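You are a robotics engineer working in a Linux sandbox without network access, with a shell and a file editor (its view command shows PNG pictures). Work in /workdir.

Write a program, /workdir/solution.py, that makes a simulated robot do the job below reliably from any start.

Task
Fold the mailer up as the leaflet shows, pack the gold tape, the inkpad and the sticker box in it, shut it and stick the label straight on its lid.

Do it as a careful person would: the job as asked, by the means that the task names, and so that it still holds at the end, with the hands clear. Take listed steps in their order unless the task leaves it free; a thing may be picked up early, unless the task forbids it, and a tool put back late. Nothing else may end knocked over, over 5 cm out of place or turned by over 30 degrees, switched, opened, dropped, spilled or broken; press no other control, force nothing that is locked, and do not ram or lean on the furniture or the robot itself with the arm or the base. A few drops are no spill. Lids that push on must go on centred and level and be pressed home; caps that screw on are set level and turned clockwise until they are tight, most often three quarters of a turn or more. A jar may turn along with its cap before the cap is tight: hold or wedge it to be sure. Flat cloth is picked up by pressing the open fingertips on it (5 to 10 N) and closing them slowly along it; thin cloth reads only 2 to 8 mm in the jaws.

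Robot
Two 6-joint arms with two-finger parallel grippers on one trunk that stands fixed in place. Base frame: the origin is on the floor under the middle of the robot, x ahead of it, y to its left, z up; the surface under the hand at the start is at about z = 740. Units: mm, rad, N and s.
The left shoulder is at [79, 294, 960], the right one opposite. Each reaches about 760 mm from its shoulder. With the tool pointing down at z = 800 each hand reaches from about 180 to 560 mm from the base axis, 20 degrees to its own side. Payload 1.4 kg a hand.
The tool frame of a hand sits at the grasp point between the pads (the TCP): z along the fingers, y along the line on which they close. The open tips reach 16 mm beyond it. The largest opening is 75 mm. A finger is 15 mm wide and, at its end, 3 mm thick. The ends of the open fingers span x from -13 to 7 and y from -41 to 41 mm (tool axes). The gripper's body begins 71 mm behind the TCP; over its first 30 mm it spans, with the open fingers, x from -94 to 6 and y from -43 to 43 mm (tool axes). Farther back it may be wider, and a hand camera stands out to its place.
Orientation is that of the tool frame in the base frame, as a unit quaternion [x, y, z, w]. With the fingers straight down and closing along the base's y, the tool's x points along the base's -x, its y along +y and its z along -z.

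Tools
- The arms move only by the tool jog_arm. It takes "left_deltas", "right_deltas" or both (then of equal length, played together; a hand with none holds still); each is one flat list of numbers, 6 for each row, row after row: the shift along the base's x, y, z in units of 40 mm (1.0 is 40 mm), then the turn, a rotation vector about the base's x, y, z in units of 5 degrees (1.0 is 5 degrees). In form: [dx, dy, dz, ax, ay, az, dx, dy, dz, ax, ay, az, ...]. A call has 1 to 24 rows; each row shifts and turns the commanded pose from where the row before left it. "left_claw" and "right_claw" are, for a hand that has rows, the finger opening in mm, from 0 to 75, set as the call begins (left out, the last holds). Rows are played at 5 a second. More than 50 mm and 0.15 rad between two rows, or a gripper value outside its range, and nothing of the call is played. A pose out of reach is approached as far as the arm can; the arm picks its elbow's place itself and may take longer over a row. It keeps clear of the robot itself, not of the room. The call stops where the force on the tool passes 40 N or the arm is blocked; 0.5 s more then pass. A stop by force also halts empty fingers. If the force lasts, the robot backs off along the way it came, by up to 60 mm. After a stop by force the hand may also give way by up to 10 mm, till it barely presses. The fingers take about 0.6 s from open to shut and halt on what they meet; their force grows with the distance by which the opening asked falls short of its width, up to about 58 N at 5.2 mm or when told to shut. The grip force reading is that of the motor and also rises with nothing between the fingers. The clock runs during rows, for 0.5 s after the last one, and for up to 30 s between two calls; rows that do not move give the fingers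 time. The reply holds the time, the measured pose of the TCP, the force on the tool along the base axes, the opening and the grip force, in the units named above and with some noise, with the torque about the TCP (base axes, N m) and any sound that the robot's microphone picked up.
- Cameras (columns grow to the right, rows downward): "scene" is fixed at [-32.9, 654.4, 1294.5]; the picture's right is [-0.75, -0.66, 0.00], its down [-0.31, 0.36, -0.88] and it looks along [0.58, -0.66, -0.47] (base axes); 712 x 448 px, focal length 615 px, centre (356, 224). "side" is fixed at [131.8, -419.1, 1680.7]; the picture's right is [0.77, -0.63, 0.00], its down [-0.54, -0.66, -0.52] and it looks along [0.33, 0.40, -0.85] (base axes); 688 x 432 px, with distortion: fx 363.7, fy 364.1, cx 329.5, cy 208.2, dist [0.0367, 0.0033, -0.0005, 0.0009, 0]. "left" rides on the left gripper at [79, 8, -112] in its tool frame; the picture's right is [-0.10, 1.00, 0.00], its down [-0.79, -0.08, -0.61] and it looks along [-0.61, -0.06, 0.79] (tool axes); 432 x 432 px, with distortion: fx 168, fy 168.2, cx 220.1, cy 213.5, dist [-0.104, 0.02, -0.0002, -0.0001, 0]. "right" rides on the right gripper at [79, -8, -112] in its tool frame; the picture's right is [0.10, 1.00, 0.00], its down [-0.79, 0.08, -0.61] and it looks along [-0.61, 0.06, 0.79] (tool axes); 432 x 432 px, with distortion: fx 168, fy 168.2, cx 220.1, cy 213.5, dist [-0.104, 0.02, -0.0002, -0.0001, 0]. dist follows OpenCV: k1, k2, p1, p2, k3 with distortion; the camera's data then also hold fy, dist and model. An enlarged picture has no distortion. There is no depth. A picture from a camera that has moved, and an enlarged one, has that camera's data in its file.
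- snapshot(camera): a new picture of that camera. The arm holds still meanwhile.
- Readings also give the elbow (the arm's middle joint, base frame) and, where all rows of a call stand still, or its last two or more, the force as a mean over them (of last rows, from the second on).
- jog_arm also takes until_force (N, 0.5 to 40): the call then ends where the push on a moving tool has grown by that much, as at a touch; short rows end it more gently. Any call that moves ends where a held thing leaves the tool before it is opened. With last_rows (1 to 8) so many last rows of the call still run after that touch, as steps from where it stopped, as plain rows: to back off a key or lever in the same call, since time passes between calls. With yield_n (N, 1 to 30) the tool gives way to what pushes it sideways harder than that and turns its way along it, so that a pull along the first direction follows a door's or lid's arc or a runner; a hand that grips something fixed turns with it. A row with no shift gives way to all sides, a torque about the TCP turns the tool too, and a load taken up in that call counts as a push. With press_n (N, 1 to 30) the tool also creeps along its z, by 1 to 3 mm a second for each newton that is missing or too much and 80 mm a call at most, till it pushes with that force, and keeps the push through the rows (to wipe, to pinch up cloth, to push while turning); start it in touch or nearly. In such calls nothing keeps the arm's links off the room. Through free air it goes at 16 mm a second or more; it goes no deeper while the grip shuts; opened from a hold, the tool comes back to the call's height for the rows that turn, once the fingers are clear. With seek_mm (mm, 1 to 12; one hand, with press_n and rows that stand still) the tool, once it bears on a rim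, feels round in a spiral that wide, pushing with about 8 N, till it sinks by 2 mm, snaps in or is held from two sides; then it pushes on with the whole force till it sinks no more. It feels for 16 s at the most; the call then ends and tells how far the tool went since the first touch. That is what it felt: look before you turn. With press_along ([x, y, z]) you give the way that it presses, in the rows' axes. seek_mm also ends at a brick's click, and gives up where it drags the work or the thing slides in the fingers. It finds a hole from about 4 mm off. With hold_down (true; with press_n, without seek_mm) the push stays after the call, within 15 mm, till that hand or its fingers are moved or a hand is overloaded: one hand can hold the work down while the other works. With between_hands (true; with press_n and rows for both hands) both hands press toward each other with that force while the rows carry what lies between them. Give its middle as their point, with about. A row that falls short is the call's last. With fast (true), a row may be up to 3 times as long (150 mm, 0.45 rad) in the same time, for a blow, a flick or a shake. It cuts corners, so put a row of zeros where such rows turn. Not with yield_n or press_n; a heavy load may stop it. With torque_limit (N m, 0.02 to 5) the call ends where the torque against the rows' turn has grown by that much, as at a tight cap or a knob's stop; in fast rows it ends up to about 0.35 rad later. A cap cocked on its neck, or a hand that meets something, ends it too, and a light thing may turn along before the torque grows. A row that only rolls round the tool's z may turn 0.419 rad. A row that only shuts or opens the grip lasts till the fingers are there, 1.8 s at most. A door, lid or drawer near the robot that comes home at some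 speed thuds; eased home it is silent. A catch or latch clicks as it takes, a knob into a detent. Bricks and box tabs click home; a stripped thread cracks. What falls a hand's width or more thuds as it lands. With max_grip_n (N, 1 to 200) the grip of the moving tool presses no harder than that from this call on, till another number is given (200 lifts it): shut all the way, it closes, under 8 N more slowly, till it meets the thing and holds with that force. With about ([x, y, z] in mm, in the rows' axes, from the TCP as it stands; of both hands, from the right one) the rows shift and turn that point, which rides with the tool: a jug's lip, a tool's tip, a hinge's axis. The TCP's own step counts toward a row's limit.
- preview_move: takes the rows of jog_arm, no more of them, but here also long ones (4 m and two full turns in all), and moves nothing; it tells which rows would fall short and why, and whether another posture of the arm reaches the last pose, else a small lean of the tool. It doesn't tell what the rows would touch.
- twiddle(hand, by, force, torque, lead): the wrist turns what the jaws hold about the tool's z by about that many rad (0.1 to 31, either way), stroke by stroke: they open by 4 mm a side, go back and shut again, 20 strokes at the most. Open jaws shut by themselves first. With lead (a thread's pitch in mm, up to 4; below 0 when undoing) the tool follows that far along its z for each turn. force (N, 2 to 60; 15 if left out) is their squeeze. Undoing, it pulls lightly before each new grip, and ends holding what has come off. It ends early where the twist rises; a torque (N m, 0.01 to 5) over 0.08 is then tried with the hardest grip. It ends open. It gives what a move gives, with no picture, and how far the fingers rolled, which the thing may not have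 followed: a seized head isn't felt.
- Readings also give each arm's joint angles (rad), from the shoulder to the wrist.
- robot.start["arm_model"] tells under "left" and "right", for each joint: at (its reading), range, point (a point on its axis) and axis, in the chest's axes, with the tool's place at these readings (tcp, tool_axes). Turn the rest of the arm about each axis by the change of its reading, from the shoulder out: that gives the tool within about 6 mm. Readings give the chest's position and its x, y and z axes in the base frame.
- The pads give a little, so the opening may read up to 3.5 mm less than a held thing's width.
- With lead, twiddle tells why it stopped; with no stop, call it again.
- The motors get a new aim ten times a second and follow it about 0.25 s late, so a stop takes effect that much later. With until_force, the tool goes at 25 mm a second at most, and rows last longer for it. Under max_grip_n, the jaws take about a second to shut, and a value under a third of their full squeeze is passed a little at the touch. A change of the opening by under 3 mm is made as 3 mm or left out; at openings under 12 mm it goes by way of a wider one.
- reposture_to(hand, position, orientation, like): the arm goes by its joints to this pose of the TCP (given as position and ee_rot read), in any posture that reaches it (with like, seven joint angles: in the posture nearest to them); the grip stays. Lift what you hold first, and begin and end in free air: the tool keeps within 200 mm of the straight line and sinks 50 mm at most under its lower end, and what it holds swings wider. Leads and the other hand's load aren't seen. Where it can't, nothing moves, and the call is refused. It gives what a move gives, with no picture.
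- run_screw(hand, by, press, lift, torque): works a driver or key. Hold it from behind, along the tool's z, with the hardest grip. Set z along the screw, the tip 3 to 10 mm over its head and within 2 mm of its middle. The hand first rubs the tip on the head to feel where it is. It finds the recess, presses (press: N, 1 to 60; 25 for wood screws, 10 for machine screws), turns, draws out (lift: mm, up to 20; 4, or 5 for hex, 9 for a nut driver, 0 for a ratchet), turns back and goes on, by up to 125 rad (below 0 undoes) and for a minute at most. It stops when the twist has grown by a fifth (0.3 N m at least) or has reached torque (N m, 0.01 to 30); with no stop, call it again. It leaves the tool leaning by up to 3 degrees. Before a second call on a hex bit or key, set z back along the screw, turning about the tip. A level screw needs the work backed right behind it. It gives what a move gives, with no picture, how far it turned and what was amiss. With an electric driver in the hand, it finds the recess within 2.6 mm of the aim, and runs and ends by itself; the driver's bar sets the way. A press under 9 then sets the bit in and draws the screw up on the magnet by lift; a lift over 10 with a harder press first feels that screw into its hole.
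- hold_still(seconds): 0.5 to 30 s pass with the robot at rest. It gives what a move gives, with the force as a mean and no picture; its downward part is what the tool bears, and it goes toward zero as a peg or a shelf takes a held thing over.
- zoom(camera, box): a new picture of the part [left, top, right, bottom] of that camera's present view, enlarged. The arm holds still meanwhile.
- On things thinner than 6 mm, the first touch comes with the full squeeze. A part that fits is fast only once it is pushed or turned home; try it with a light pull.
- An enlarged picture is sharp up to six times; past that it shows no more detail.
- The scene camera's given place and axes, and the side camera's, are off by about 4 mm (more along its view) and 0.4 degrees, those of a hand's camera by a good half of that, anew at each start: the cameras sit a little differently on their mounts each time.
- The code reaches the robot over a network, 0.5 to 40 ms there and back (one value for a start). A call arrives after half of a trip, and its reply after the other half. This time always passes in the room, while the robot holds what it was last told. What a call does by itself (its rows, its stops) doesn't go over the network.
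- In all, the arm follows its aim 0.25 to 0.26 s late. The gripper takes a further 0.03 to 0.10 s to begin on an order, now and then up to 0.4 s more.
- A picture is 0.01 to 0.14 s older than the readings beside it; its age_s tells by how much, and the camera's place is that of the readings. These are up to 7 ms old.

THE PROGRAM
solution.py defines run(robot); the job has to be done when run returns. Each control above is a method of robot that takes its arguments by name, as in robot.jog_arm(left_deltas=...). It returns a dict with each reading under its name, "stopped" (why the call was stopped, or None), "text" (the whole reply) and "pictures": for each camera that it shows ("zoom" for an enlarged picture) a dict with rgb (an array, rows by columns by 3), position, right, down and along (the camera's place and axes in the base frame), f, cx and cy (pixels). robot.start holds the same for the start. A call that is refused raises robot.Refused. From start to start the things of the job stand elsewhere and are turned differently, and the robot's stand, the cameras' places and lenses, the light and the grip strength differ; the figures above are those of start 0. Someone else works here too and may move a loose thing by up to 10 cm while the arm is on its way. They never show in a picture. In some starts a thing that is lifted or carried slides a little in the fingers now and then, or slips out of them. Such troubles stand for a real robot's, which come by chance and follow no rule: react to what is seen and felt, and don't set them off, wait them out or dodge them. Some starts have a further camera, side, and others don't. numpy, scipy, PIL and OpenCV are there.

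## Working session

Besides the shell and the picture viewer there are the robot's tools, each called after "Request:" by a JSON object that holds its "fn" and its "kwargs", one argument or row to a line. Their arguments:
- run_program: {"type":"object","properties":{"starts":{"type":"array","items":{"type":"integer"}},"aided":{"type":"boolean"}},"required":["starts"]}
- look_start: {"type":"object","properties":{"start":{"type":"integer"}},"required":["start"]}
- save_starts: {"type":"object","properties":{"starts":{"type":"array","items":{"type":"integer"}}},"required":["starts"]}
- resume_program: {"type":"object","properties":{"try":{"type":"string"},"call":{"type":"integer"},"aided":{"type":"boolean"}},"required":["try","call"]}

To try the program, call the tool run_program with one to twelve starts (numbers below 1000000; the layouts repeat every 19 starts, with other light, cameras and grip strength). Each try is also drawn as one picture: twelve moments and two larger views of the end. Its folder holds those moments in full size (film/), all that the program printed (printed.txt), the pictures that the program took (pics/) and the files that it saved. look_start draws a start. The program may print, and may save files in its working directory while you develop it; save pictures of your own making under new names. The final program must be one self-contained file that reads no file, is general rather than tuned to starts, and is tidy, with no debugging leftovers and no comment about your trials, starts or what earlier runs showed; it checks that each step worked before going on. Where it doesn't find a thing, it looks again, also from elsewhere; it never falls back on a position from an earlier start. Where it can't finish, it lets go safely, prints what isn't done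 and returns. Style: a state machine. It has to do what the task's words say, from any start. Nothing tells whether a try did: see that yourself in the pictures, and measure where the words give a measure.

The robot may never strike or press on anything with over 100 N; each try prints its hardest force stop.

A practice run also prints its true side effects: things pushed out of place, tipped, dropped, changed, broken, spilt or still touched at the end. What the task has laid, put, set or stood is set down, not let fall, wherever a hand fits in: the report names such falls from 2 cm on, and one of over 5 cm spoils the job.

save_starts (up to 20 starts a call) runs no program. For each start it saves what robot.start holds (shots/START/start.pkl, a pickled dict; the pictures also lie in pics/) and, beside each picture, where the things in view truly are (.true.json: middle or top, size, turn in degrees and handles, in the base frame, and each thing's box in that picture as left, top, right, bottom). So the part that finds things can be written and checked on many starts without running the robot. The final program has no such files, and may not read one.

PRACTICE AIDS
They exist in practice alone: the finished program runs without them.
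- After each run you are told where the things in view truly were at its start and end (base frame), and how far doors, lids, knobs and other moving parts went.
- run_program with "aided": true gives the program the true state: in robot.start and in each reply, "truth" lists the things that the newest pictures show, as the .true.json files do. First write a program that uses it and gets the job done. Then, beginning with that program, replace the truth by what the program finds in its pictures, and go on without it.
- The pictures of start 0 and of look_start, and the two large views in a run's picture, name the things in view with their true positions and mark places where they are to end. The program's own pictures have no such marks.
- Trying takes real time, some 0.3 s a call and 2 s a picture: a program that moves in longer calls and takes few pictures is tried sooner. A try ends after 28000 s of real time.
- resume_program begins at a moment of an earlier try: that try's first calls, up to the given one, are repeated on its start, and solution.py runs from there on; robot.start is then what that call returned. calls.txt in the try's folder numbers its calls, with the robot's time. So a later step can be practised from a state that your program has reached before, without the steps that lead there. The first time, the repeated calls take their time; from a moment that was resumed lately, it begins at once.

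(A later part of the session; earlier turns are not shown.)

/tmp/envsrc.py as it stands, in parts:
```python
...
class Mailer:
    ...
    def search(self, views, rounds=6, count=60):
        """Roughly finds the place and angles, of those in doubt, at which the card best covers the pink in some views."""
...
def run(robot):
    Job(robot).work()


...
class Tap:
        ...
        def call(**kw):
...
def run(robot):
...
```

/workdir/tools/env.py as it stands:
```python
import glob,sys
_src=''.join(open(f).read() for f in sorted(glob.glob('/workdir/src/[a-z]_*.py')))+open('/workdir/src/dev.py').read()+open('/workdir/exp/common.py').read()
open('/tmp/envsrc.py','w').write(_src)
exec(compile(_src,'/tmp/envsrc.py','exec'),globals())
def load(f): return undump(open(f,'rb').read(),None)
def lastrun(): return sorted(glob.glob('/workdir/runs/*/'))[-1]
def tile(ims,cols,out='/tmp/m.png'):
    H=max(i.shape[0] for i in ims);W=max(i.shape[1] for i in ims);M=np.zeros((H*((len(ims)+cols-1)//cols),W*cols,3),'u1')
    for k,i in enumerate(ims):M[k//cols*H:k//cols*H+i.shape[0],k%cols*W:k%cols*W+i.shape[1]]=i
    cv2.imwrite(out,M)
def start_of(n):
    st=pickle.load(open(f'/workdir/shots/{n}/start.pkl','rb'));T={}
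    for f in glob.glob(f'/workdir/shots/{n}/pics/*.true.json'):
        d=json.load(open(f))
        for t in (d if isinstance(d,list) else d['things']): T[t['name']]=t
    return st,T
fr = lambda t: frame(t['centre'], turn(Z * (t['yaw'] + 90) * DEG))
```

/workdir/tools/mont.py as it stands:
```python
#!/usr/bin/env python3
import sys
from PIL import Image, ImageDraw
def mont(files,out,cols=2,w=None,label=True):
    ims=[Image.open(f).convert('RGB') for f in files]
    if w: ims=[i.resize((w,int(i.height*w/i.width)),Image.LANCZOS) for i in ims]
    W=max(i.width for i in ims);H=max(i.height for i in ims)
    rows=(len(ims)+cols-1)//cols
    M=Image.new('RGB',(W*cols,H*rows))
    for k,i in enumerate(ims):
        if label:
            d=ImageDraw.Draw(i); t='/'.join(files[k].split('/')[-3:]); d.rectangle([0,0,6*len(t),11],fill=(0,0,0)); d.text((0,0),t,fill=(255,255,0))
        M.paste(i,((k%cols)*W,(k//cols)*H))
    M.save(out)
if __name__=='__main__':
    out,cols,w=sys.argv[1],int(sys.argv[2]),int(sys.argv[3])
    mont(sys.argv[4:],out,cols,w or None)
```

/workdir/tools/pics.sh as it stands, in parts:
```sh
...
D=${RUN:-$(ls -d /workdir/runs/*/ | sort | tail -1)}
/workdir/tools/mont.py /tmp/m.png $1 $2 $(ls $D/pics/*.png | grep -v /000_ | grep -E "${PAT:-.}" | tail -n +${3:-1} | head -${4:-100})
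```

View /tmp/m.png

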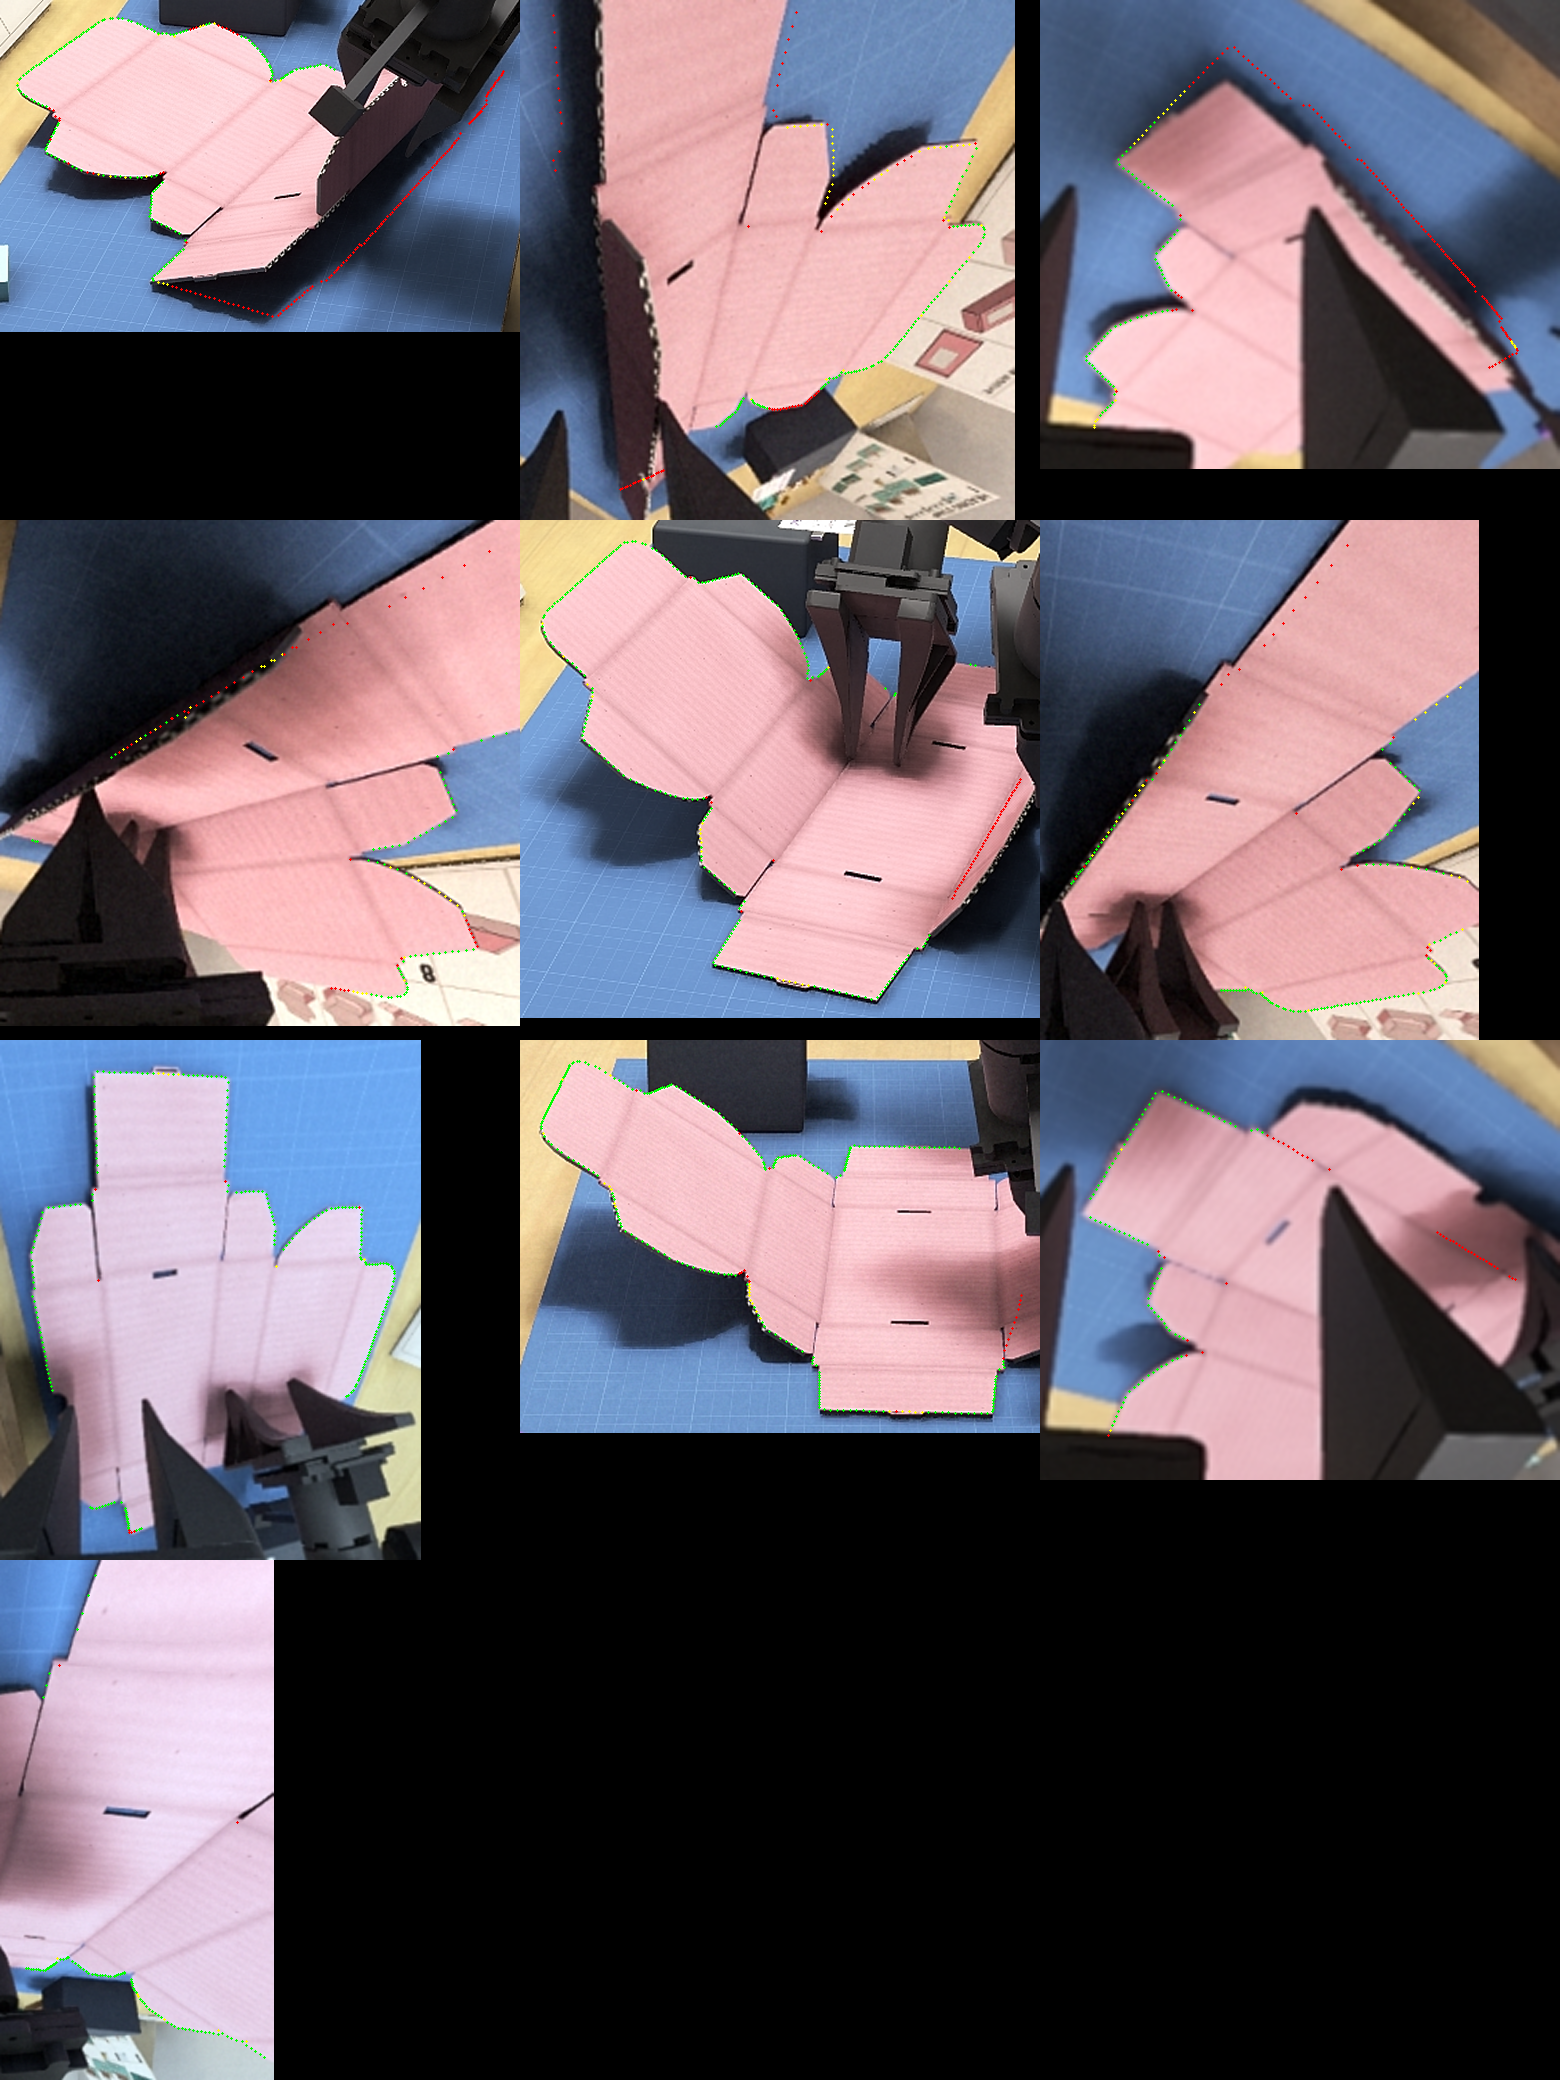

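```bash
cd /workdir; echo "### 48"; sed -n '/== right_ears /,/== right_ears2/p' runs/094_start48/log.txt | cut -c1-200; echo "### 43"; sed -n '/== place_box /,/== place_box2/p' runs/094_start43/log.txt | cut -c1-200; echo; grep -h bent runs/09[24]_*/log.txt | awk '{printf "%s/%s ", $3,$5}' | cut -c1-1500
```

```text
### 48
== right_ears 384 t 671
place [380,170,0] 0.8
#395 saw 0.86 front=92 RBE=-9  at [376,169,0] err [-0,1.1,0.1]
#411 bent 141 F 1.5 RBE=140 [376,169,753,0,0]
#433 bent 122 F 5.0 RBE=82 [376,169,753,0,0]
#438 saw 0.79  RFE=-25(77) at [384,173,2] err [0.3,0,-0.1]
gauge right front ear 76.0 0.01 true -25.4
gauge right back ear 88.0 0.00 true None
#448 bent 152 F 1.0  [384,173,753,2,0]
#453 saw 0.81  RFE=-25(92) at [384,173,2] err [0.4,0.2,-0.2]
gauge right front ear 78.0 0.01 true -25.4
gauge right back ear 90.0 0.01 true None
#463 bent 159 F 1.8 back=91 RBE=-5 [384,173,753,2,0]
#468 saw 0.74  RBE=-5(93) at [384,173,2] err [0.9,0.2,-0.4]
gauge right front ear 76.0 0.01 true None
gauge right back ear 90.0 0.01 true -5.4
== right_wall 469 t 838
#473 under  [384,173,772,0,0]
#477 saw 0.73 RO=4 RT=6 RI=5 RT=6(2) RI=5(1) at [382,173,1] err [2.3,0.8,-0.4]
#481 astride RO=0 RT=32 [381,173,753,1,0]
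#483 D  [381,173,753,1,0]
#485 E RI=-1 [381,173,753,1,0]
#490 saw 0.53  RFE=-25(90) RBE=-5(90) RO=0(83) RT=32(91) RI=-1(29) at [381,173,1] err [2,-0.6,-0.3]
back 91 front 90
== right_tab 491 t 871
#493 forked  [380,172,753,0,0]
TROUBLE <run_path>.Trouble: the inner wall does not go down latch:2117
#504 saw 0.68  RFE=-25(93) RO=0(-4) RT=32(71) RI=-1(26) at [380,172,0] err [1.5,-0.4,-0.5]
== right_ears1 504 t 887
place None -inf
plan plan_bend r [-24,5,-12] room -5 card 0
plan plan_bend r [-24,10,-6] room -2 card 0
plan plan_bend r [-24,5,-12] room -5 card 0
#516 saw 0.73  RBE=-5(83) RT=32(43) RI=-1(-5) at [379,172,0] err [0.3,1.3,-0.2]
== right_wall1 516 t 934
#520 under  [384,172,771,0,0]
#524 saw 0.74  RO=0(5) RI=-1(-5) at [378,173,0] err [2.3,0.4,-0.5]
#528 astride  [378,173,753,0,0]
#530 D  [378,173,753,0,0]
#532 E  [378,173,753,0,0]
#537 saw 0.56  RFE=-25(90) RBE=-5(90) RO=0(82) RT=32(97) RI=-0(37) at [379,173,0] err [1.4,-1.3,-0.3]
back 91 front 90
== right_tab1 538 t 968
#540 forked  [379,173,753,0,0]
TROUBLE <run_path>.Trouble: the inner wall does not go down latch:2117
#551 saw 0.69  RFE=-25(92) RO=0(-4) RT=32(77) RI=-0(17) at [379,173,0] err [1.3,-1.2,-0.4]
== right_ears2 551 t 985
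### 43
== place_box 501 t 889
== flap 501 t 889
#505 saw 0.90  RW=89(85) at [434,22,-12] err [-1,-0.9,0.5]
#512 saw 0.90 lid=5 flap=77 lid=5(1) flap=77(81) RW=89(83) at [434,23,-12] err [0.5,-1.4,0.5]
lid by hand 1.2
== lid 512 t 906
#518 handed  [436,22,756,-11,2]
#520 108 flap=107 [435,22,754,-11,0]
#522 118 flap=123 [435,22,753,-12,0]
#527 saw 0.90   at [436,22,-12] err [-1.7,-1.2,0.6]
#529 cranked lid=75 flap=116 [436,23,753,-12,0]
#531 saw 0.94  flap=116(126) at [436,23,-12] err [-1.4,-0.2,-0.2]
#534 taken over lid=78 [437,23,753,-12,0]
#537 out back=91 flap=98 [441,21,753,-15,0]
#539 down lid=80 [441,21,753,-15,0]
#541 pressed  [441,21,753,-15,0]
#547 saw 0.94  flap=98(90) at [441,21,-15] err [-1.6,-0.8,-0]
TROUBLE <run_path>.Trouble: the crease of the lid stays at 81 degrees shut:2463 check_angle:1753
#560 saw 0.92  LW=88(85) at [441,21,-15] err [-1.2,-1.5,0]
== left_wing1 560 t 976
gauge left wing 2.0 0.00 true 88.3
== right_wing1 563 t 979
gauge right wing 0.0 0.00 true 88.5
== place_box1 566 t 981
no plan plan_twist r [(-inf, ('reach', 0), [40.0, 36.0, 79.0])] (-inf, ('reach', 0), [48.0, 48.0, 79.0])
place None -inf
no plan plan_twist r [(-inf, ('reach', 0), [40.0, 36.0, 79.0])] (-inf, ('reach', 0), [48.0, 48.0, 79.0])
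TROUBLE <run_path>.Trouble: the right hand has no room for this place_box:2360 place_for:1929 plan_ending:2315 plan_twist:2375 choose:1191
#578 saw 0.93   at [441,21,-15] err [-1.1,-1.7,-0.2]
== place_box2 578 t 1020

143/18.0 back=148/RBE=-28 142/1.2 146/1.4 142/1.3 142/1.3 146/18.0 back=148/RBE=-28 141/1.2 147/1.4 140/1.7 141/1.1 144/18.0 back=146/RBE=-22 141/1.4 148/1.5 141/1.1 147/1.5 146/18.0 back=148/RBE=-28 142/1.1 146/1.4 141/1.5 146/1.5 146/18.0 back=148/RBE=-28 141/1.2 143/1.4 143/1.1 150/1.3 144/18.0 back=148/RBE=-28 143/1.3 150/1.4 142/1.5 149/1.6 146/18.0 back=149/RBE=-29 141/1.2 148/1.3 144/1.5 150/1.5 143/18.0 back=149/RBE=-29 141/0.9 146/1.2 144/1.1 144/1.2 147/2.1 back=138/LW=2 145/18.0 back=149/RBE=-30 145/1.4 149/1.5 143/1.1 147/1.6 149/18.0 back=148/RBE=-28 145/1.2 121/5.0 146/1.7 150/1.4 141/1.5 122/5.0 152/1.0 159/1.8 155/1.6 145/18.0 back=146/RBE=-22 143/1.4 147/1.3 140/1.1 145/1.5 146/18.0 back=149/RBE=-30 140/1.2 147/1.4 142/1.0 148/1.4 145/18.0 back=146/RBE=-24 142/1.4 148/1.5 142/1.8 145/1.2 
```

```bash
cd /workdir; cat > tools/at.py <<'E'
#!/usr/bin/env python3
"""at.py cols width run call... [run call...]: montage of the pictures taken at some calls"""
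import sys,glob,subprocess,re
out=[]
for a in sys.argv[3:]:
    if not a.isdigit():
        d='/workdir/runs/'+a; pics=[p for p in sorted(glob.glob(d+'/pics/*.png'),key=lambda p:int(p.split('/')[-1].split('_')[0])) if '/000_' not in p]
        calls=[int(l.split()[0].strip(':')) for l in open(d+'/calls.txt') if re.search('snapshot|zoom',l)]
    else: out.append(pics[calls.index(int(a))])
subprocess.run(['/workdir/tools/mont.py','/tmp/m.png',*sys.argv[1:3],*out])
E
chmod +x tools/at.py; sed -n '396,398p;412,440p' runs/094_start48/calls.txt | cut -c1-60 | tr '\n' '|' | cut -c1-900; tools/at.py 4 380 094_start48 411 433 437 439 094_start43 529 531 537 541 546 547; grep -B3 -A5 "bent 121" runs/094_*/log.txt | cut -c1-150
```

```text
396 723.8 s jog_arm|397 724.8 s jog_arm|398 725.9 s jog_arm|412 750.0 s jog_arm|413 751.5 s jog_arm|414 756.4 s jog_arm|415 757.3 s jog_arm|416 758.7 s jog_arm|417 760.0 s jog_arm|418 761.7 s jog_arm|419 763.4 s jog_arm|420 765.2 s jog_arm|421 766.7 s jog_arm|422 767.8 s jog_arm|423 769.1 s jog_arm|424 770.3 s jog_arm|425 771.4 s jog_arm|426 772.5 s jog_arm|427 773.6 s jog_arm|428 774.7 s jog_arm|429 775.9 s jog_arm|430 777.0 s jog_arm|431 778.1 s jog_arm|432 786.6 s hold_still|433 786.6 s snapshot|434 791.2 s jog_arm|435 792.7 s jog_arm|436 792.7 s zoom|437 792.7 s snapshot|438 792.8 s snapshot|439 793.5 s zoom|440 796.7 s jog_arm|
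runs/094_start48/log.txt-place [380,20,-12] 3.5
runs/094_start48/log.txt-#253 saw 0.86 front=87  at [379,21,-12] err [-0.3,0.3,0.2]
runs/094_start48/log.txt-#267 bent 145 F 1.2 back=77 LBE=140 [379,21,753,-12,0]
runs/094_start48/log.txt:#289 bent 121 F 5.0 LFE=116 LBE=83 [379,20,753,-12,0]
runs/094_start48/log.txt-#294 saw 0.82 LFE=72 LBE=58 LBE=58(78) at [383,17,-14] err [-0.6,1.5,0.6]
runs/094_start48/log.txt-gauge left front ear 74.0 0.17 true 71.9
runs/094_start48/log.txt-gauge left back ear 60.0 0.13 true 58.4
runs/094_start48/log.txt-#310 bent 146 F 1.7 back=68 LBE=147 [383,17,753,-13,0]
runs/094_start48/log.txt-#321 bent 150 F 1.4 LFE=153 LBE=88 [383,17,753,-13,0]
```

View /tmp/m.png

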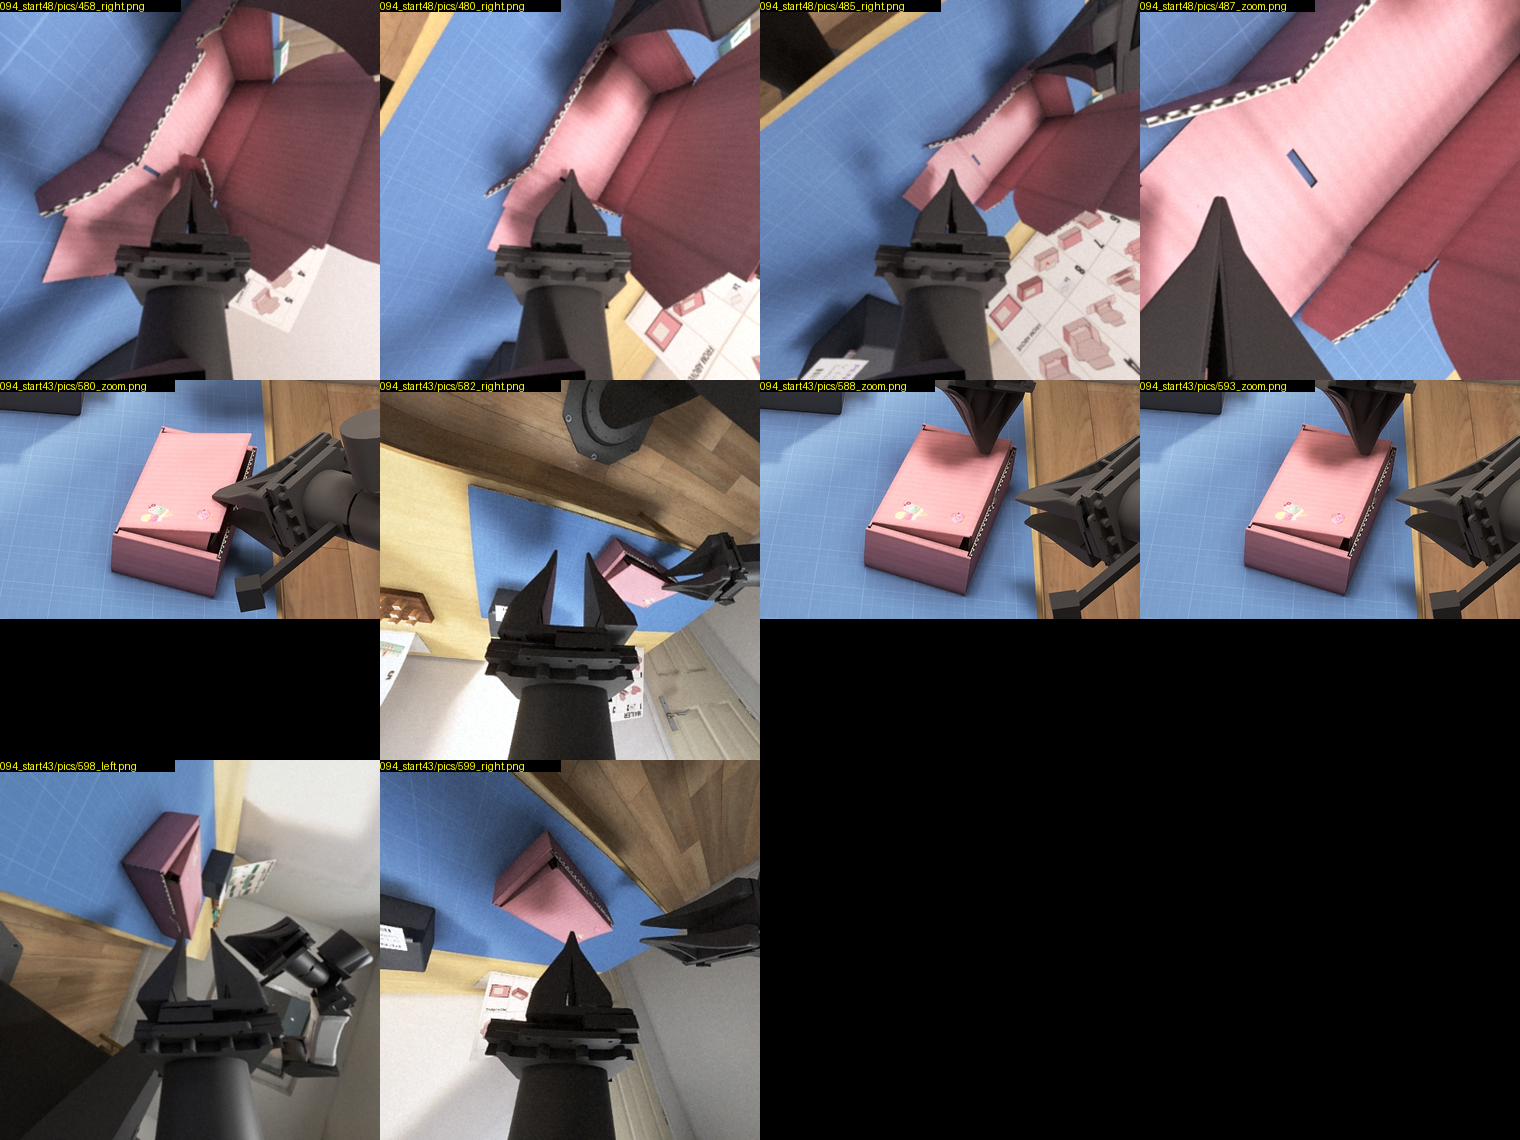

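```bash
cd /workdir; grep -o "^#[0-9]* [a-z]*\|RFE=[-0-9()]*\|LFE=[-0-9()]*" runs/094_start48/log.txt | tr '\n' ' ' | sed 's/#[0-9]* [a-z]* \(#\)/\1/g;s/#[0-9]* [a-z]* \(#\)/\1/g;s/#[0-9]* [a-z]* \(#\)/\1/g' | cut -c1-600; echo; sed -n '/== turn_box /,/== place_box /p' runs/094_start43/log.txt | cut -c1-170; echo "### 47"; grep -n "gold\|^==\|TROU\|shove\|expect" runs/094_start47/log.txt | cut -c1-150 | head -50; grep -h "FE=" runs/09[24]*/log.txt | grep -o "[LR]FE=-[0-9]*" | sort | uniq -c | tr '\n' ' '
```

```text
#32 saw #95 saw #155 saw #204 bent LFE=-52 RFE=-52 #208 saw LFE=-27 RFE=-27 LFE=-27(-14) RFE=-27(-16) #225 saw LFE=-27(-14) #239 saw RFE=-27(-16) #289 bent LFE=116 #294 saw LFE=72 #321 bent LFE=153 #326 saw LFE=91 #360 forked #433 bent #438 saw RFE=-25(77) #453 saw RFE=-25(92) #490 saw RFE=-25(90) #504 saw RFE=-25(93) #537 saw RFE=-25(90) #551 saw RFE=-25(92) #585 saw RFE=-25(90) #599 saw RFE=-25(93) #643  #648 saw RFE=-25(90) #662 saw RFE=-25(95) 

== turn_box 361 t 621
#363 gold tape 1.05 [0.6,-1.8,-0]
#363 inkpad 1.12 [-0.2,-1.8,-0.3]
#363 sticker box 0.67 [-13.2,2.9,9]
place [455,20,40] -1.3
#377 saw 0.96   at [459,22,40] err [-1,-1.6,-0.1]
== first_good 377 t 658
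#379 sticker box 0.88 [-13.2,3.7,8.9]
sticker box width 44.8 [-15.1,43,72]
#389 saw 0.82   at [459,22,40] err [-1.2,-1.8,-0]
     l [-2,-46,17] miss [1,-3,4] F [-1,1,2] w 44.8
#396 sticker box 0.86 [0.7,-4.4,-0.1]
== second_good 396 t 694
#400 gold tape 1.24 [-0.4,-0.8,-0]
gold tape width 39.4 [0,39,68]
#408 saw 0.84   at [468,15,38] err [-0.8,-1.4,0.6]
     l [-3,-13,14] miss [-0,-1,3] F [-1,0,5] w 38.3
#415 gold tape 0.80 [-1.8,-1.6,0]
== third_good 415 t 738
#418 inkpad 1.16 [-0.2,-1.8,0.5]
inkpad width 33.8 [-27.5,18,62]
#426 saw 0.89   at [468,15,38] err [-0.7,-1.3,0.7]
     l [-3,34,7] miss [-0,0,-0] F [-0,0,1] w 33.8
#432 inkpad 0.82 [-0.3,-2.6,1]
== left_wing 432 t 775
place [430,20,0] 5.7
plan grip_front r [66,25] room -2 other arm 4
#443 saw 0.88   at [429,24,0] err [-0.6,-2.2,-0]
#448 twisted LW=81 [429,24,754,0,0]
#455 held lid=-5 LW=148 [430,23,754,0,0]
#463 saw 0.88 lid=-1 LW=88  at [429,18,1] err [-1.1,-1.3,-0.3]
gauge left wing 88.0 0.15 true 87.7
== right_wing 465 t 832
place [430,20,-12] 5.3
#477 saw 0.88   at [434,22,-12] err [-0.9,-1.3,0.7]
#484 twisted RW=81 [434,22,753,-12,0]
#491 held lid=-4 RW=150 [434,22,753,-12,0]
#499 saw 0.85 lid=-1 RW=89 LW=88(84) RW=89(85) at [434,22,-12] err [-1,-0.5,0.7]
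gauge right wing 90.0 0.13 true 88.8
== place_box 501 t 889
### 47
1:== survey 0 t 0
5:#22 gold tape 1.00 [-0.6,0.6,0]
9:== arrange 27 t 31
11:shove plan 699 [218,74.5,0] 9
13:expect [363.7,-55.3,54.5]
16:shove plan 775 [-102.3,76,0] 6
19:expect [372.2,-33.3,42.3]
22:shove plan 545 [-30,-197.5,0] 3
23:no plan plan_shove l [(-inf, ('reach', 0), [229.0, 0.0])] (-inf, ('reach', 0), [249.0, 28.0])
26:expect [356.8,5.5,48.7]
29:shove plan 560 [-30,-197.5,0] 2
30:plan plan_shove l [69.2,28] room -6 joints 3
33:expect [359,0.7,48.7]
36:shove plan 474 [-72,-134.7,0] 10
39:expect [312.2,40.7,18.4]
42:shove plan 334 [165,121.1,0] 3
43:no plan plan_shove r [(-inf, ('reach', 0), [19.0, 0.0])] (-inf, ('reach', 0), [39.0, 28.0])
46:expect [321,40.8,16.1]
49:shove plan 286 [165,121.1,0] 2
50:no plan plan_shove r [(-inf, ('reach', 0), [16.0, 0.0])] (-inf, ('reach', 0), [36.0, 28.0])
53:expect [324.4,34.5,13.2]
56:shove plan 243 [72,134.7,0] 6
59:expect [346.1,-8.5,0.1]
62:== raise_walls 152 t 207
71:== front_wall 216 t 349
76:== back_wall 244 t 396
80:== left_ears 275 t 463
89:== left_wall 330 t 568
97:== left_tab 353 t 602
105:== right_ears 377 t 635
113:== right_wall 425 t 745
121:== right_tab 447 t 776
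129:== turn_box 472 t 812
130:#474 gold tape 0.39 [-37.1,90.8,-0]
133:#476 gold tape 0.16 [-171.3,-183.2,-0]
134:#478 gold tape 0.45 [-14.3,12.1,-0]
135:#480 gold tape 0.36 [-38.7,89.5,-0]
136:#482 gold tape 0.28 [-30.2,-188.1,-0]
137:TROUBLE <run_path>.Trouble: the gold tape is not in sight turn_box:2195 seek:1624
139:== turn_box1 493 t 843
140:#495 gold tape 0.30 [-20,46.1,-0]
143:#497 gold tape 0.22 [67,139.1,-0]
144:#499 gold tape 0.45 [-13.5,11.6,-0]
145:#501 gold tape 0.26 [-30.8,-238.3,-0]
146:#503 gold tape 0.28 [-31.8,-186.8,-0]
147:TROUBLE <run_path>.Trouble: the gold tape is not in sight turn_box:2195 seek:1624
149:== turn_box2 514 t 873
150:#516 gold tape 0.36 [-38.5,91.7,-0]
153:#518 gold tape 0.18 [-170.6,-182.3,-0]
154:#520 gold tape 0.45 [-12.5,11.6,-0]
      9 LFE=-0       1 LFE=-10       1 LFE=-11       1 LFE=-12       1 LFE=-13       1 LFE=-15       1 LFE=-16       1 LFE=-17       3 LFE=-18       1 LFE=-20       1 LFE=-22       1 LFE=-24       3 LFE=-27       1 LFE=-3       1 LFE=-5       1 LFE=-52       3 LFE=-6       3 LFE=-7       1 LFE=-8       6 RFE=-0       1 RFE=-10       1 RFE=-11       1 RFE=-12       1 RFE=-13       1 RFE=-15       1 RFE=-16       1 RFE=-17       3 RFE=-18       1 RFE=-20       1 RFE=-22       1 RFE=-24      10 RFE=-25       3 RFE=-27       3 RFE=-3       1 RFE=-5       1 RFE=-52       3 RFE=-6       1 RFE=-7       1 RFE=-8 
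```

```bash
cd /workdir; sed -n '/^def tints/,$p' src/d_sight.py; grep -h "^gauge.*ear" runs/09[24]*/log.txt | awk '{printf "%s:%d/%s/%s ", substr($3,1,1),$5,$6,$8}'; grep -A8 "== survey" runs/094_start51/log.txt | cut -c1-100; ls runs/094_start51/f*g.pkl runs/094_start47/f4*g.pkl runs/094_start43/f*s.pkl | tr '\n' ' '; cat exp/goods.py
```

```text
def tints(rgb):
    """Masks of the colours that the things on the table have."""
    r, g, b = np.moveaxis(np.log(rgb + 8), -1, 0)
    red, blue, bright = r - g, b - g, rgb.max(-1) > 45
    return {"pink": is_pink(rgb) & (blue < 0.3), "blue": (red < -0.1) & (blue > 0.17) & (blue > -0.7 * red) & bright,
            "wood": (blue < -0.17) & (blue > -0.52) & (red > 0) & bright, "gold": (blue < -0.52) & (red < -0.5 * blue) & bright,
            "mint": (red < -0.045) & (blue < -0.5 * red) & bright, "purple": (red > 0.1) & (blue > 0.33),
            "white": (np.hypot(red, blue) < 0.13) & (rgb[..., 1] > 135), "black": rgb.max(-1) < 80}


def oblong(length, width):
    return vec((1, 1), (-1, 1), (-1, -1), (1, -1)) * [length / 2, width / 2]


class Figure:
    """A thing with a level top, known by its outline, the edges of its top and the colours that speak for or against it."""

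    def __init__(self, outlines, height, period, pitch, edges=(), **votes):
        self.outlines, self.height, self.period, self.pitch, self.votes = outlines, height, period, pitch, votes
        self.edges = [scale * outlines[0] for scale in edges]
        self.radius = np.linalg.norm(np.vstack(outlines), axis=1).max()

    def charts(self, view, centre, cells, pitch):
        """A view laid out on a level grid: each cell's colour vote, the doubled direction of its edge and its brightness."""
        steps = pitch * np.arange(-cells, cells + 1)
        points = centre + steps[:, None, None] * Y + steps[:, None] * X
        rgb = cv2.GaussianBlur(view.rgb, (0, 0), max(0.7, 0.4 * pitch * view.focal[0] / np.linalg.norm(centre - view.eye)))
        pixels, masks = view.project(points), tints(rgb)
        seen = view.shows(pixels) & ~view.hidden(points.reshape(-1, 3)).reshape(len(steps), -1)
        votes = view.sample(pixels, sum(np.float32(weight) * masks[name] for name, weight in self.votes.items()))
        light = view.sample(pixels, np.log(rgb + 15))
        dy, dx = np.gradient(light, axis=(0, 1))
        doubled = ((dx + 1j * dy) ** 2).sum(2) / ((dx * dx + dy * dy).sum(2) + 0.002 * pitch)
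        bright = np.tanh(5 * (light[..., 0] - cv2.GaussianBlur(light[..., 0], (0, 0), 7 / pitch)))
        return (np.dstack([votes, doubled.real, doubled.imag, bright]) * seen[..., None]).astype(np.float32)

    def stencil(self, yaw, smear, cells, halo, pitch):
        """What the charts hold round the thing, whose sides are smeared toward the camera."""
        axes, size = turn(yaw * DEG * Z)[:2, :2].T, 2 * cells + 1

        def filled(outlines, smear=0):
            mask = np.zeros((4 * size, 4 * size), np.uint8)
            for outline in outlines:
                corners = 4 * (np.vstack([outline @ axes, outline @ axes + smear]) / pitch + cells) + 1.5
                cv2.fillConvexPoly(mask, cv2.convexHull((8 * corners).round().astype(np.int32)), 255, shift=3)
            return cv2.resize(mask, (size, size), interpolation=cv2.INTER_AREA).astype(np.float32)

        def contrast(part, whole):
            return part / part.sum() - (whole - part) / (whole - part).sum()

        body, lines = filled(self.outlines, smear), np.zeros((size, size), complex)
        surround = cv2.dilate(body, cv2.getStructuringElement(cv2.MORPH_ELLIPSE, (2 * halo + 1,) * 2))
        for loop in self.edges:
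            corners = loop @ axes / pitch + cells
            for a, b in zip(corners, np.roll(corners, -1, 0)):
                columns, rows = np.linspace(a, b, int(5 * np.linalg.norm(b - a)) + 1, False).round().astype(int).T
                np.add.at(lines, (rows, columns), -complex(*unit(b - a)) ** 2)
        lines = lines / max(abs(lines).sum(), 1)
        ring = contrast(filled(self.edges[:1]) - filled(self.edges[1:]), body) if self.edges[1:] else 0 * body
        return np.dstack([contrast(body, surround), lines.real, lines.imag, 0.7 * ring]).astype(np.float32) / 2

    def scores(self, view, centre, cells, pitch, yaws):
        """For each turn and each place of a grid, how clearly a view shows the thing there."""
        smear = (view.eye - centre)[:2] * self.height / ((view.eye - centre)[2] + self.height)
        halo = int(1.3 * self.radius ** 0.5 / pitch) + 1
        edge = int((self.radius + np.linalg.norm(smear)) / pitch) + halo + 1
        charts = self.charts(view, centre, cells + edge, pitch)
        return np.array([cv2.matchTemplate(charts, self.stencil(yaw, smear, edge, halo, pitch), cv2.TM_CCORR) for yaw in yaws])

    def find(self, views, centre, reach, yaw=0, turned=180):
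        """The thing's frame, at the height of a centre and within reach of that, and how well it fits there."""
        centre, turned = vec(*centre), min(turned, self.period / 2)
        for pitch in (max(3 * self.pitch, reach / 80), self.pitch):
            cells, step = int(reach / pitch) + 1, pitch / self.radius / DEG
            yaws = yaw + np.linspace(-turned, turned, 2 * int(turned / step / 1.5 + 0.9) + 1)
            scores = np.mean([self.scores(view, centre, cells, pitch, yaws) for view in views], 0)
            best = np.unravel_index(np.argmax(scores), scores.shape)
            near = np.argwhere(scores >= scores.max() - 0.15 * pitch / self.radius)
            k, row, column = near[(abs(near - best) < 5).all(1)].mean(0)
            centre, yaw = centre + pitch * vec(column - cells, row - cells, 0), np.interp(k, range(len(yaws)), yaws)
            reach, turned = 3 * pitch, min(turned, 3 * step)
        return frame(centre, turn(yaw * DEG * Z)), scores.max()


BOARD_TOP, LABEL_TOP = 752.0, 827.0
CIRCLE = 20 * np.c_[np.cos(np.arange(0, 6.28, 0.3)), np.sin(np.arange(0, 6.28, 0.3))]
FIGURES = {"board": Figure([oblong(370, 800)], 0, 180, 2.5, blue=1, pink=0.5, wood=-1),
           "blank": Figure([panel.outline for panel in PANELS.values()], 0, 360, 2.5, pink=1, blue=-1, wood=-1),
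           "label": Figure([oblong(56, 85)], 0, 180, 0.6, [1], white=1, blue=-0.5, wood=-0.5, black=-0.5),
           "gold tape": Figure([CIRCLE], 16, 0, 1, [1, 0.6], gold=1.3, wood=0.2, blue=-0.5, pink=-0.5, purple=-1),
           "inkpad": Figure([oblong(34, 34)], 8, 90, 0.7, [1], purple=1.4, blue=-1, pink=-0.5, wood=-1),
           "sticker box": Figure([oblong(44, 44)], 16, 90, 0.8, [1], mint=1.2, white=0.1, blue=-1, pink=-0.4, wood=-1)}
f:90/0.18/88.5 b:84/0.18/82.4 f:88/0.20/86.2 b:86/0.19/None f:92/0.18/89.7 b:82/0.20/81.3 f:88/0.16/83.4 b:84/0.17/None f:88/0.20/87.6 b:82/0.20/81.8 f:90/0.20/87.5 b:86/0.18/None f:92/0.17/88.4 b:82/0.18/80.7 f:94/0.16/89.2 b:84/0.17/None f:90/0.19/86.9 b:82/0.19/81.3 f:88/0.20/86.9 b:84/0.19/None f:92/0.18/89.0 b:84/0.18/83.4 f:92/0.17/89.8 b:82/0.19/None f:92/0.19/88.5 b:84/0.19/82.5 f:90/0.20/88.0 b:88/0.18/None f:90/0.19/87.5 b:82/0.19/81.6 f:90/0.18/85.7 b:86/0.18/None f:92/0.19/88.9 b:84/0.19/81.9 f:92/0.18/89.7 b:84/0.19/None f:74/0.17/71.9 b:60/0.13/58.4 f:92/0.18/90.9 b:90/0.19/87.9 f:76/0.01/-25.4 b:88/0.00/None f:78/0.01/-25.4 b:90/0.01/None f:76/0.01/None b:90/0.01/-5.4 f:76/0.01/None b:90/0.01/-5.3 f:90/0.19/90.1 b:84/0.20/83.0 f:90/0.17/85.5 b:90/0.17/None f:92/0.19/89.1 b:84/0.19/81.8 f:92/0.20/91.3 b:84/0.17/None f:92/0.18/89.7 b:82/0.19/81.7 f:90/0.19/86.8 b:84/0.18/None == survey 0 t 0
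#10 saw 0.95   at [470,29,1] err [-0.6,0.1,-0.3]
#15 saw 0.95   at [470,29,1] err [-0.4,0.5,-0.3]
#20 saw 0.96   at [470,29,1] err [-0.8,0.5,-0.3]
#22 gold tape 0.53 [-12.1,4.8,-0]
#22 inkpad 1.09 [-1.4,0,-0.2]
#22 sticker box 1.29 [-0.1,0.7,1]
#24 gold tape 0.60 [-11,-0.4,-0]
#26 label 1.01 [-0.2,-0.3,-0]
runs/094_start43/f22s.pkl runs/094_start43/f363s.pkl runs/094_start43/f379s.pkl runs/094_start43/f396s.pkl runs/094_start47/f474g.pkl runs/094_start47/f476g.pkl runs/094_start47/f478g.pkl runs/094_start47/f480g.pkl runs/094_start47/f482g.pkl runs/094_start47/f495g.pkl runs/094_start47/f497g.pkl runs/094_start47/f499g.pkl runs/094_start51/f22g.pkl runs/094_start51/f24g.pkl runs/094_start51/f369g.pkl runs/094_start51/f371g.pkl runs/094_start51/f373g.pkl runs/094_start51/f375g.pkl runs/094_start51/f377g.pkl runs/094_start51/f390g.pkl runs/094_start51/f392g.pkl runs/094_start51/f394g.pkl runs/094_start51/f396g.pkl runs/094_start51/f398g.pkl runs/094_start51/f411g.pkl runs/094_start51/f413g.pkl runs/094_start51/f415g.pkl runs/094_start51/f417g.pkl runs/094_start51/f419g.pkl runs/094_start51/f432g.pkl runs/094_start51/f434g.pkl runs/094_start51/f436g.pkl runs/094_start51/f438g.pkl runs/094_start51/f440g.pkl exec(open('/workdir/tools/env.py').read())
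import os
ims=[];res={}
COL={'pink':(200,150,255),'blue':(255,100,0),'wood':(60,120,160),'gold':(0,220,255),'mint':(120,255,120),'purple':(200,0,160),'white':(255,255,255),'black':(60,60,60)}
for f in sys.argv[1:]:
    name,views,near,reach,t=load(f)
    for v in views: v.rgb=v.rgb.astype('f4')
    if not t: continue
    level = BOARD_TOP + GOODS_HEIGHT if name in GOODS else LABEL_TOP
    place,fit=FIGURES[name].find(views,(*near[:2],level),reach)
    e=vec(*(place[:2,3]-t['centre'][:2]),wrapped(heading(place)/DEG-t['yaw'],90)*(name[0]!='g'))
    bad=fit<float(os.environ.get('FIT',.4)) or np.linalg.norm(e[:2])>7 or abs(e[2])>6
    F=FIGURES[name];p=max(3*F.pitch,reach/80);c=int(reach/p)+1;S=F.scores(views[0],vec(*near[:2],level),c,p,np.arange(0,max(F.period,1),8)).max(0)
    g=p*np.arange(-c,c+1);S[np.hypot(g[None]+near[0]-t['centre'][0],g[:,None]+near[1]-t['centre'][1])<1.2*F.radius]=-1;r_,c_=np.unravel_index(S.argmax(),S.shape)
    other=F.find(views,(near[0]+g[c_],near[1]+g[r_],level),1)[1] if reach>100 else 0
    res.setdefault((name,reach),[]).append((fit,np.linalg.norm(e[:2]),abs(e[2]),other))
    if not bad: continue
    print(f[5:],reach,'%.2f'%fit,e,t['tilt'])
    v=views[0];u=v.project(vec(*t['centre']));h=int(v.focal[0]*(60 if name in GOODS else 110)/np.linalg.norm(vec(*t['centre'])-v.eye))
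    m=np.zeros(v.rgb.shape,'u1')
    for n,k in tints(cv2.GaussianBlur(v.rgb,(0,0),.7)).items(): m[k]=COL.get(n,(0,0,255))
    for im in (v.rgb.astype('u1')[:,:,::-1],m):
        ims.append(cv2.resize(cv2.getRectSubPix(np.ascontiguousarray(im),(2*h,2*h),tuple(map(float,u))),(225,225)))
for k,r in res.items(): r=np.array(r);print(k,len(r),'fit min %.2f med %.2f  pos max %.1f  yaw max %.1f'%(r[:,0].min(),np.median(r[:,0]),r[:,1].max(),r[:,2].max()),'false %.2f'%r[:,3].max())
if ims: tile(ims[:24],6)
```

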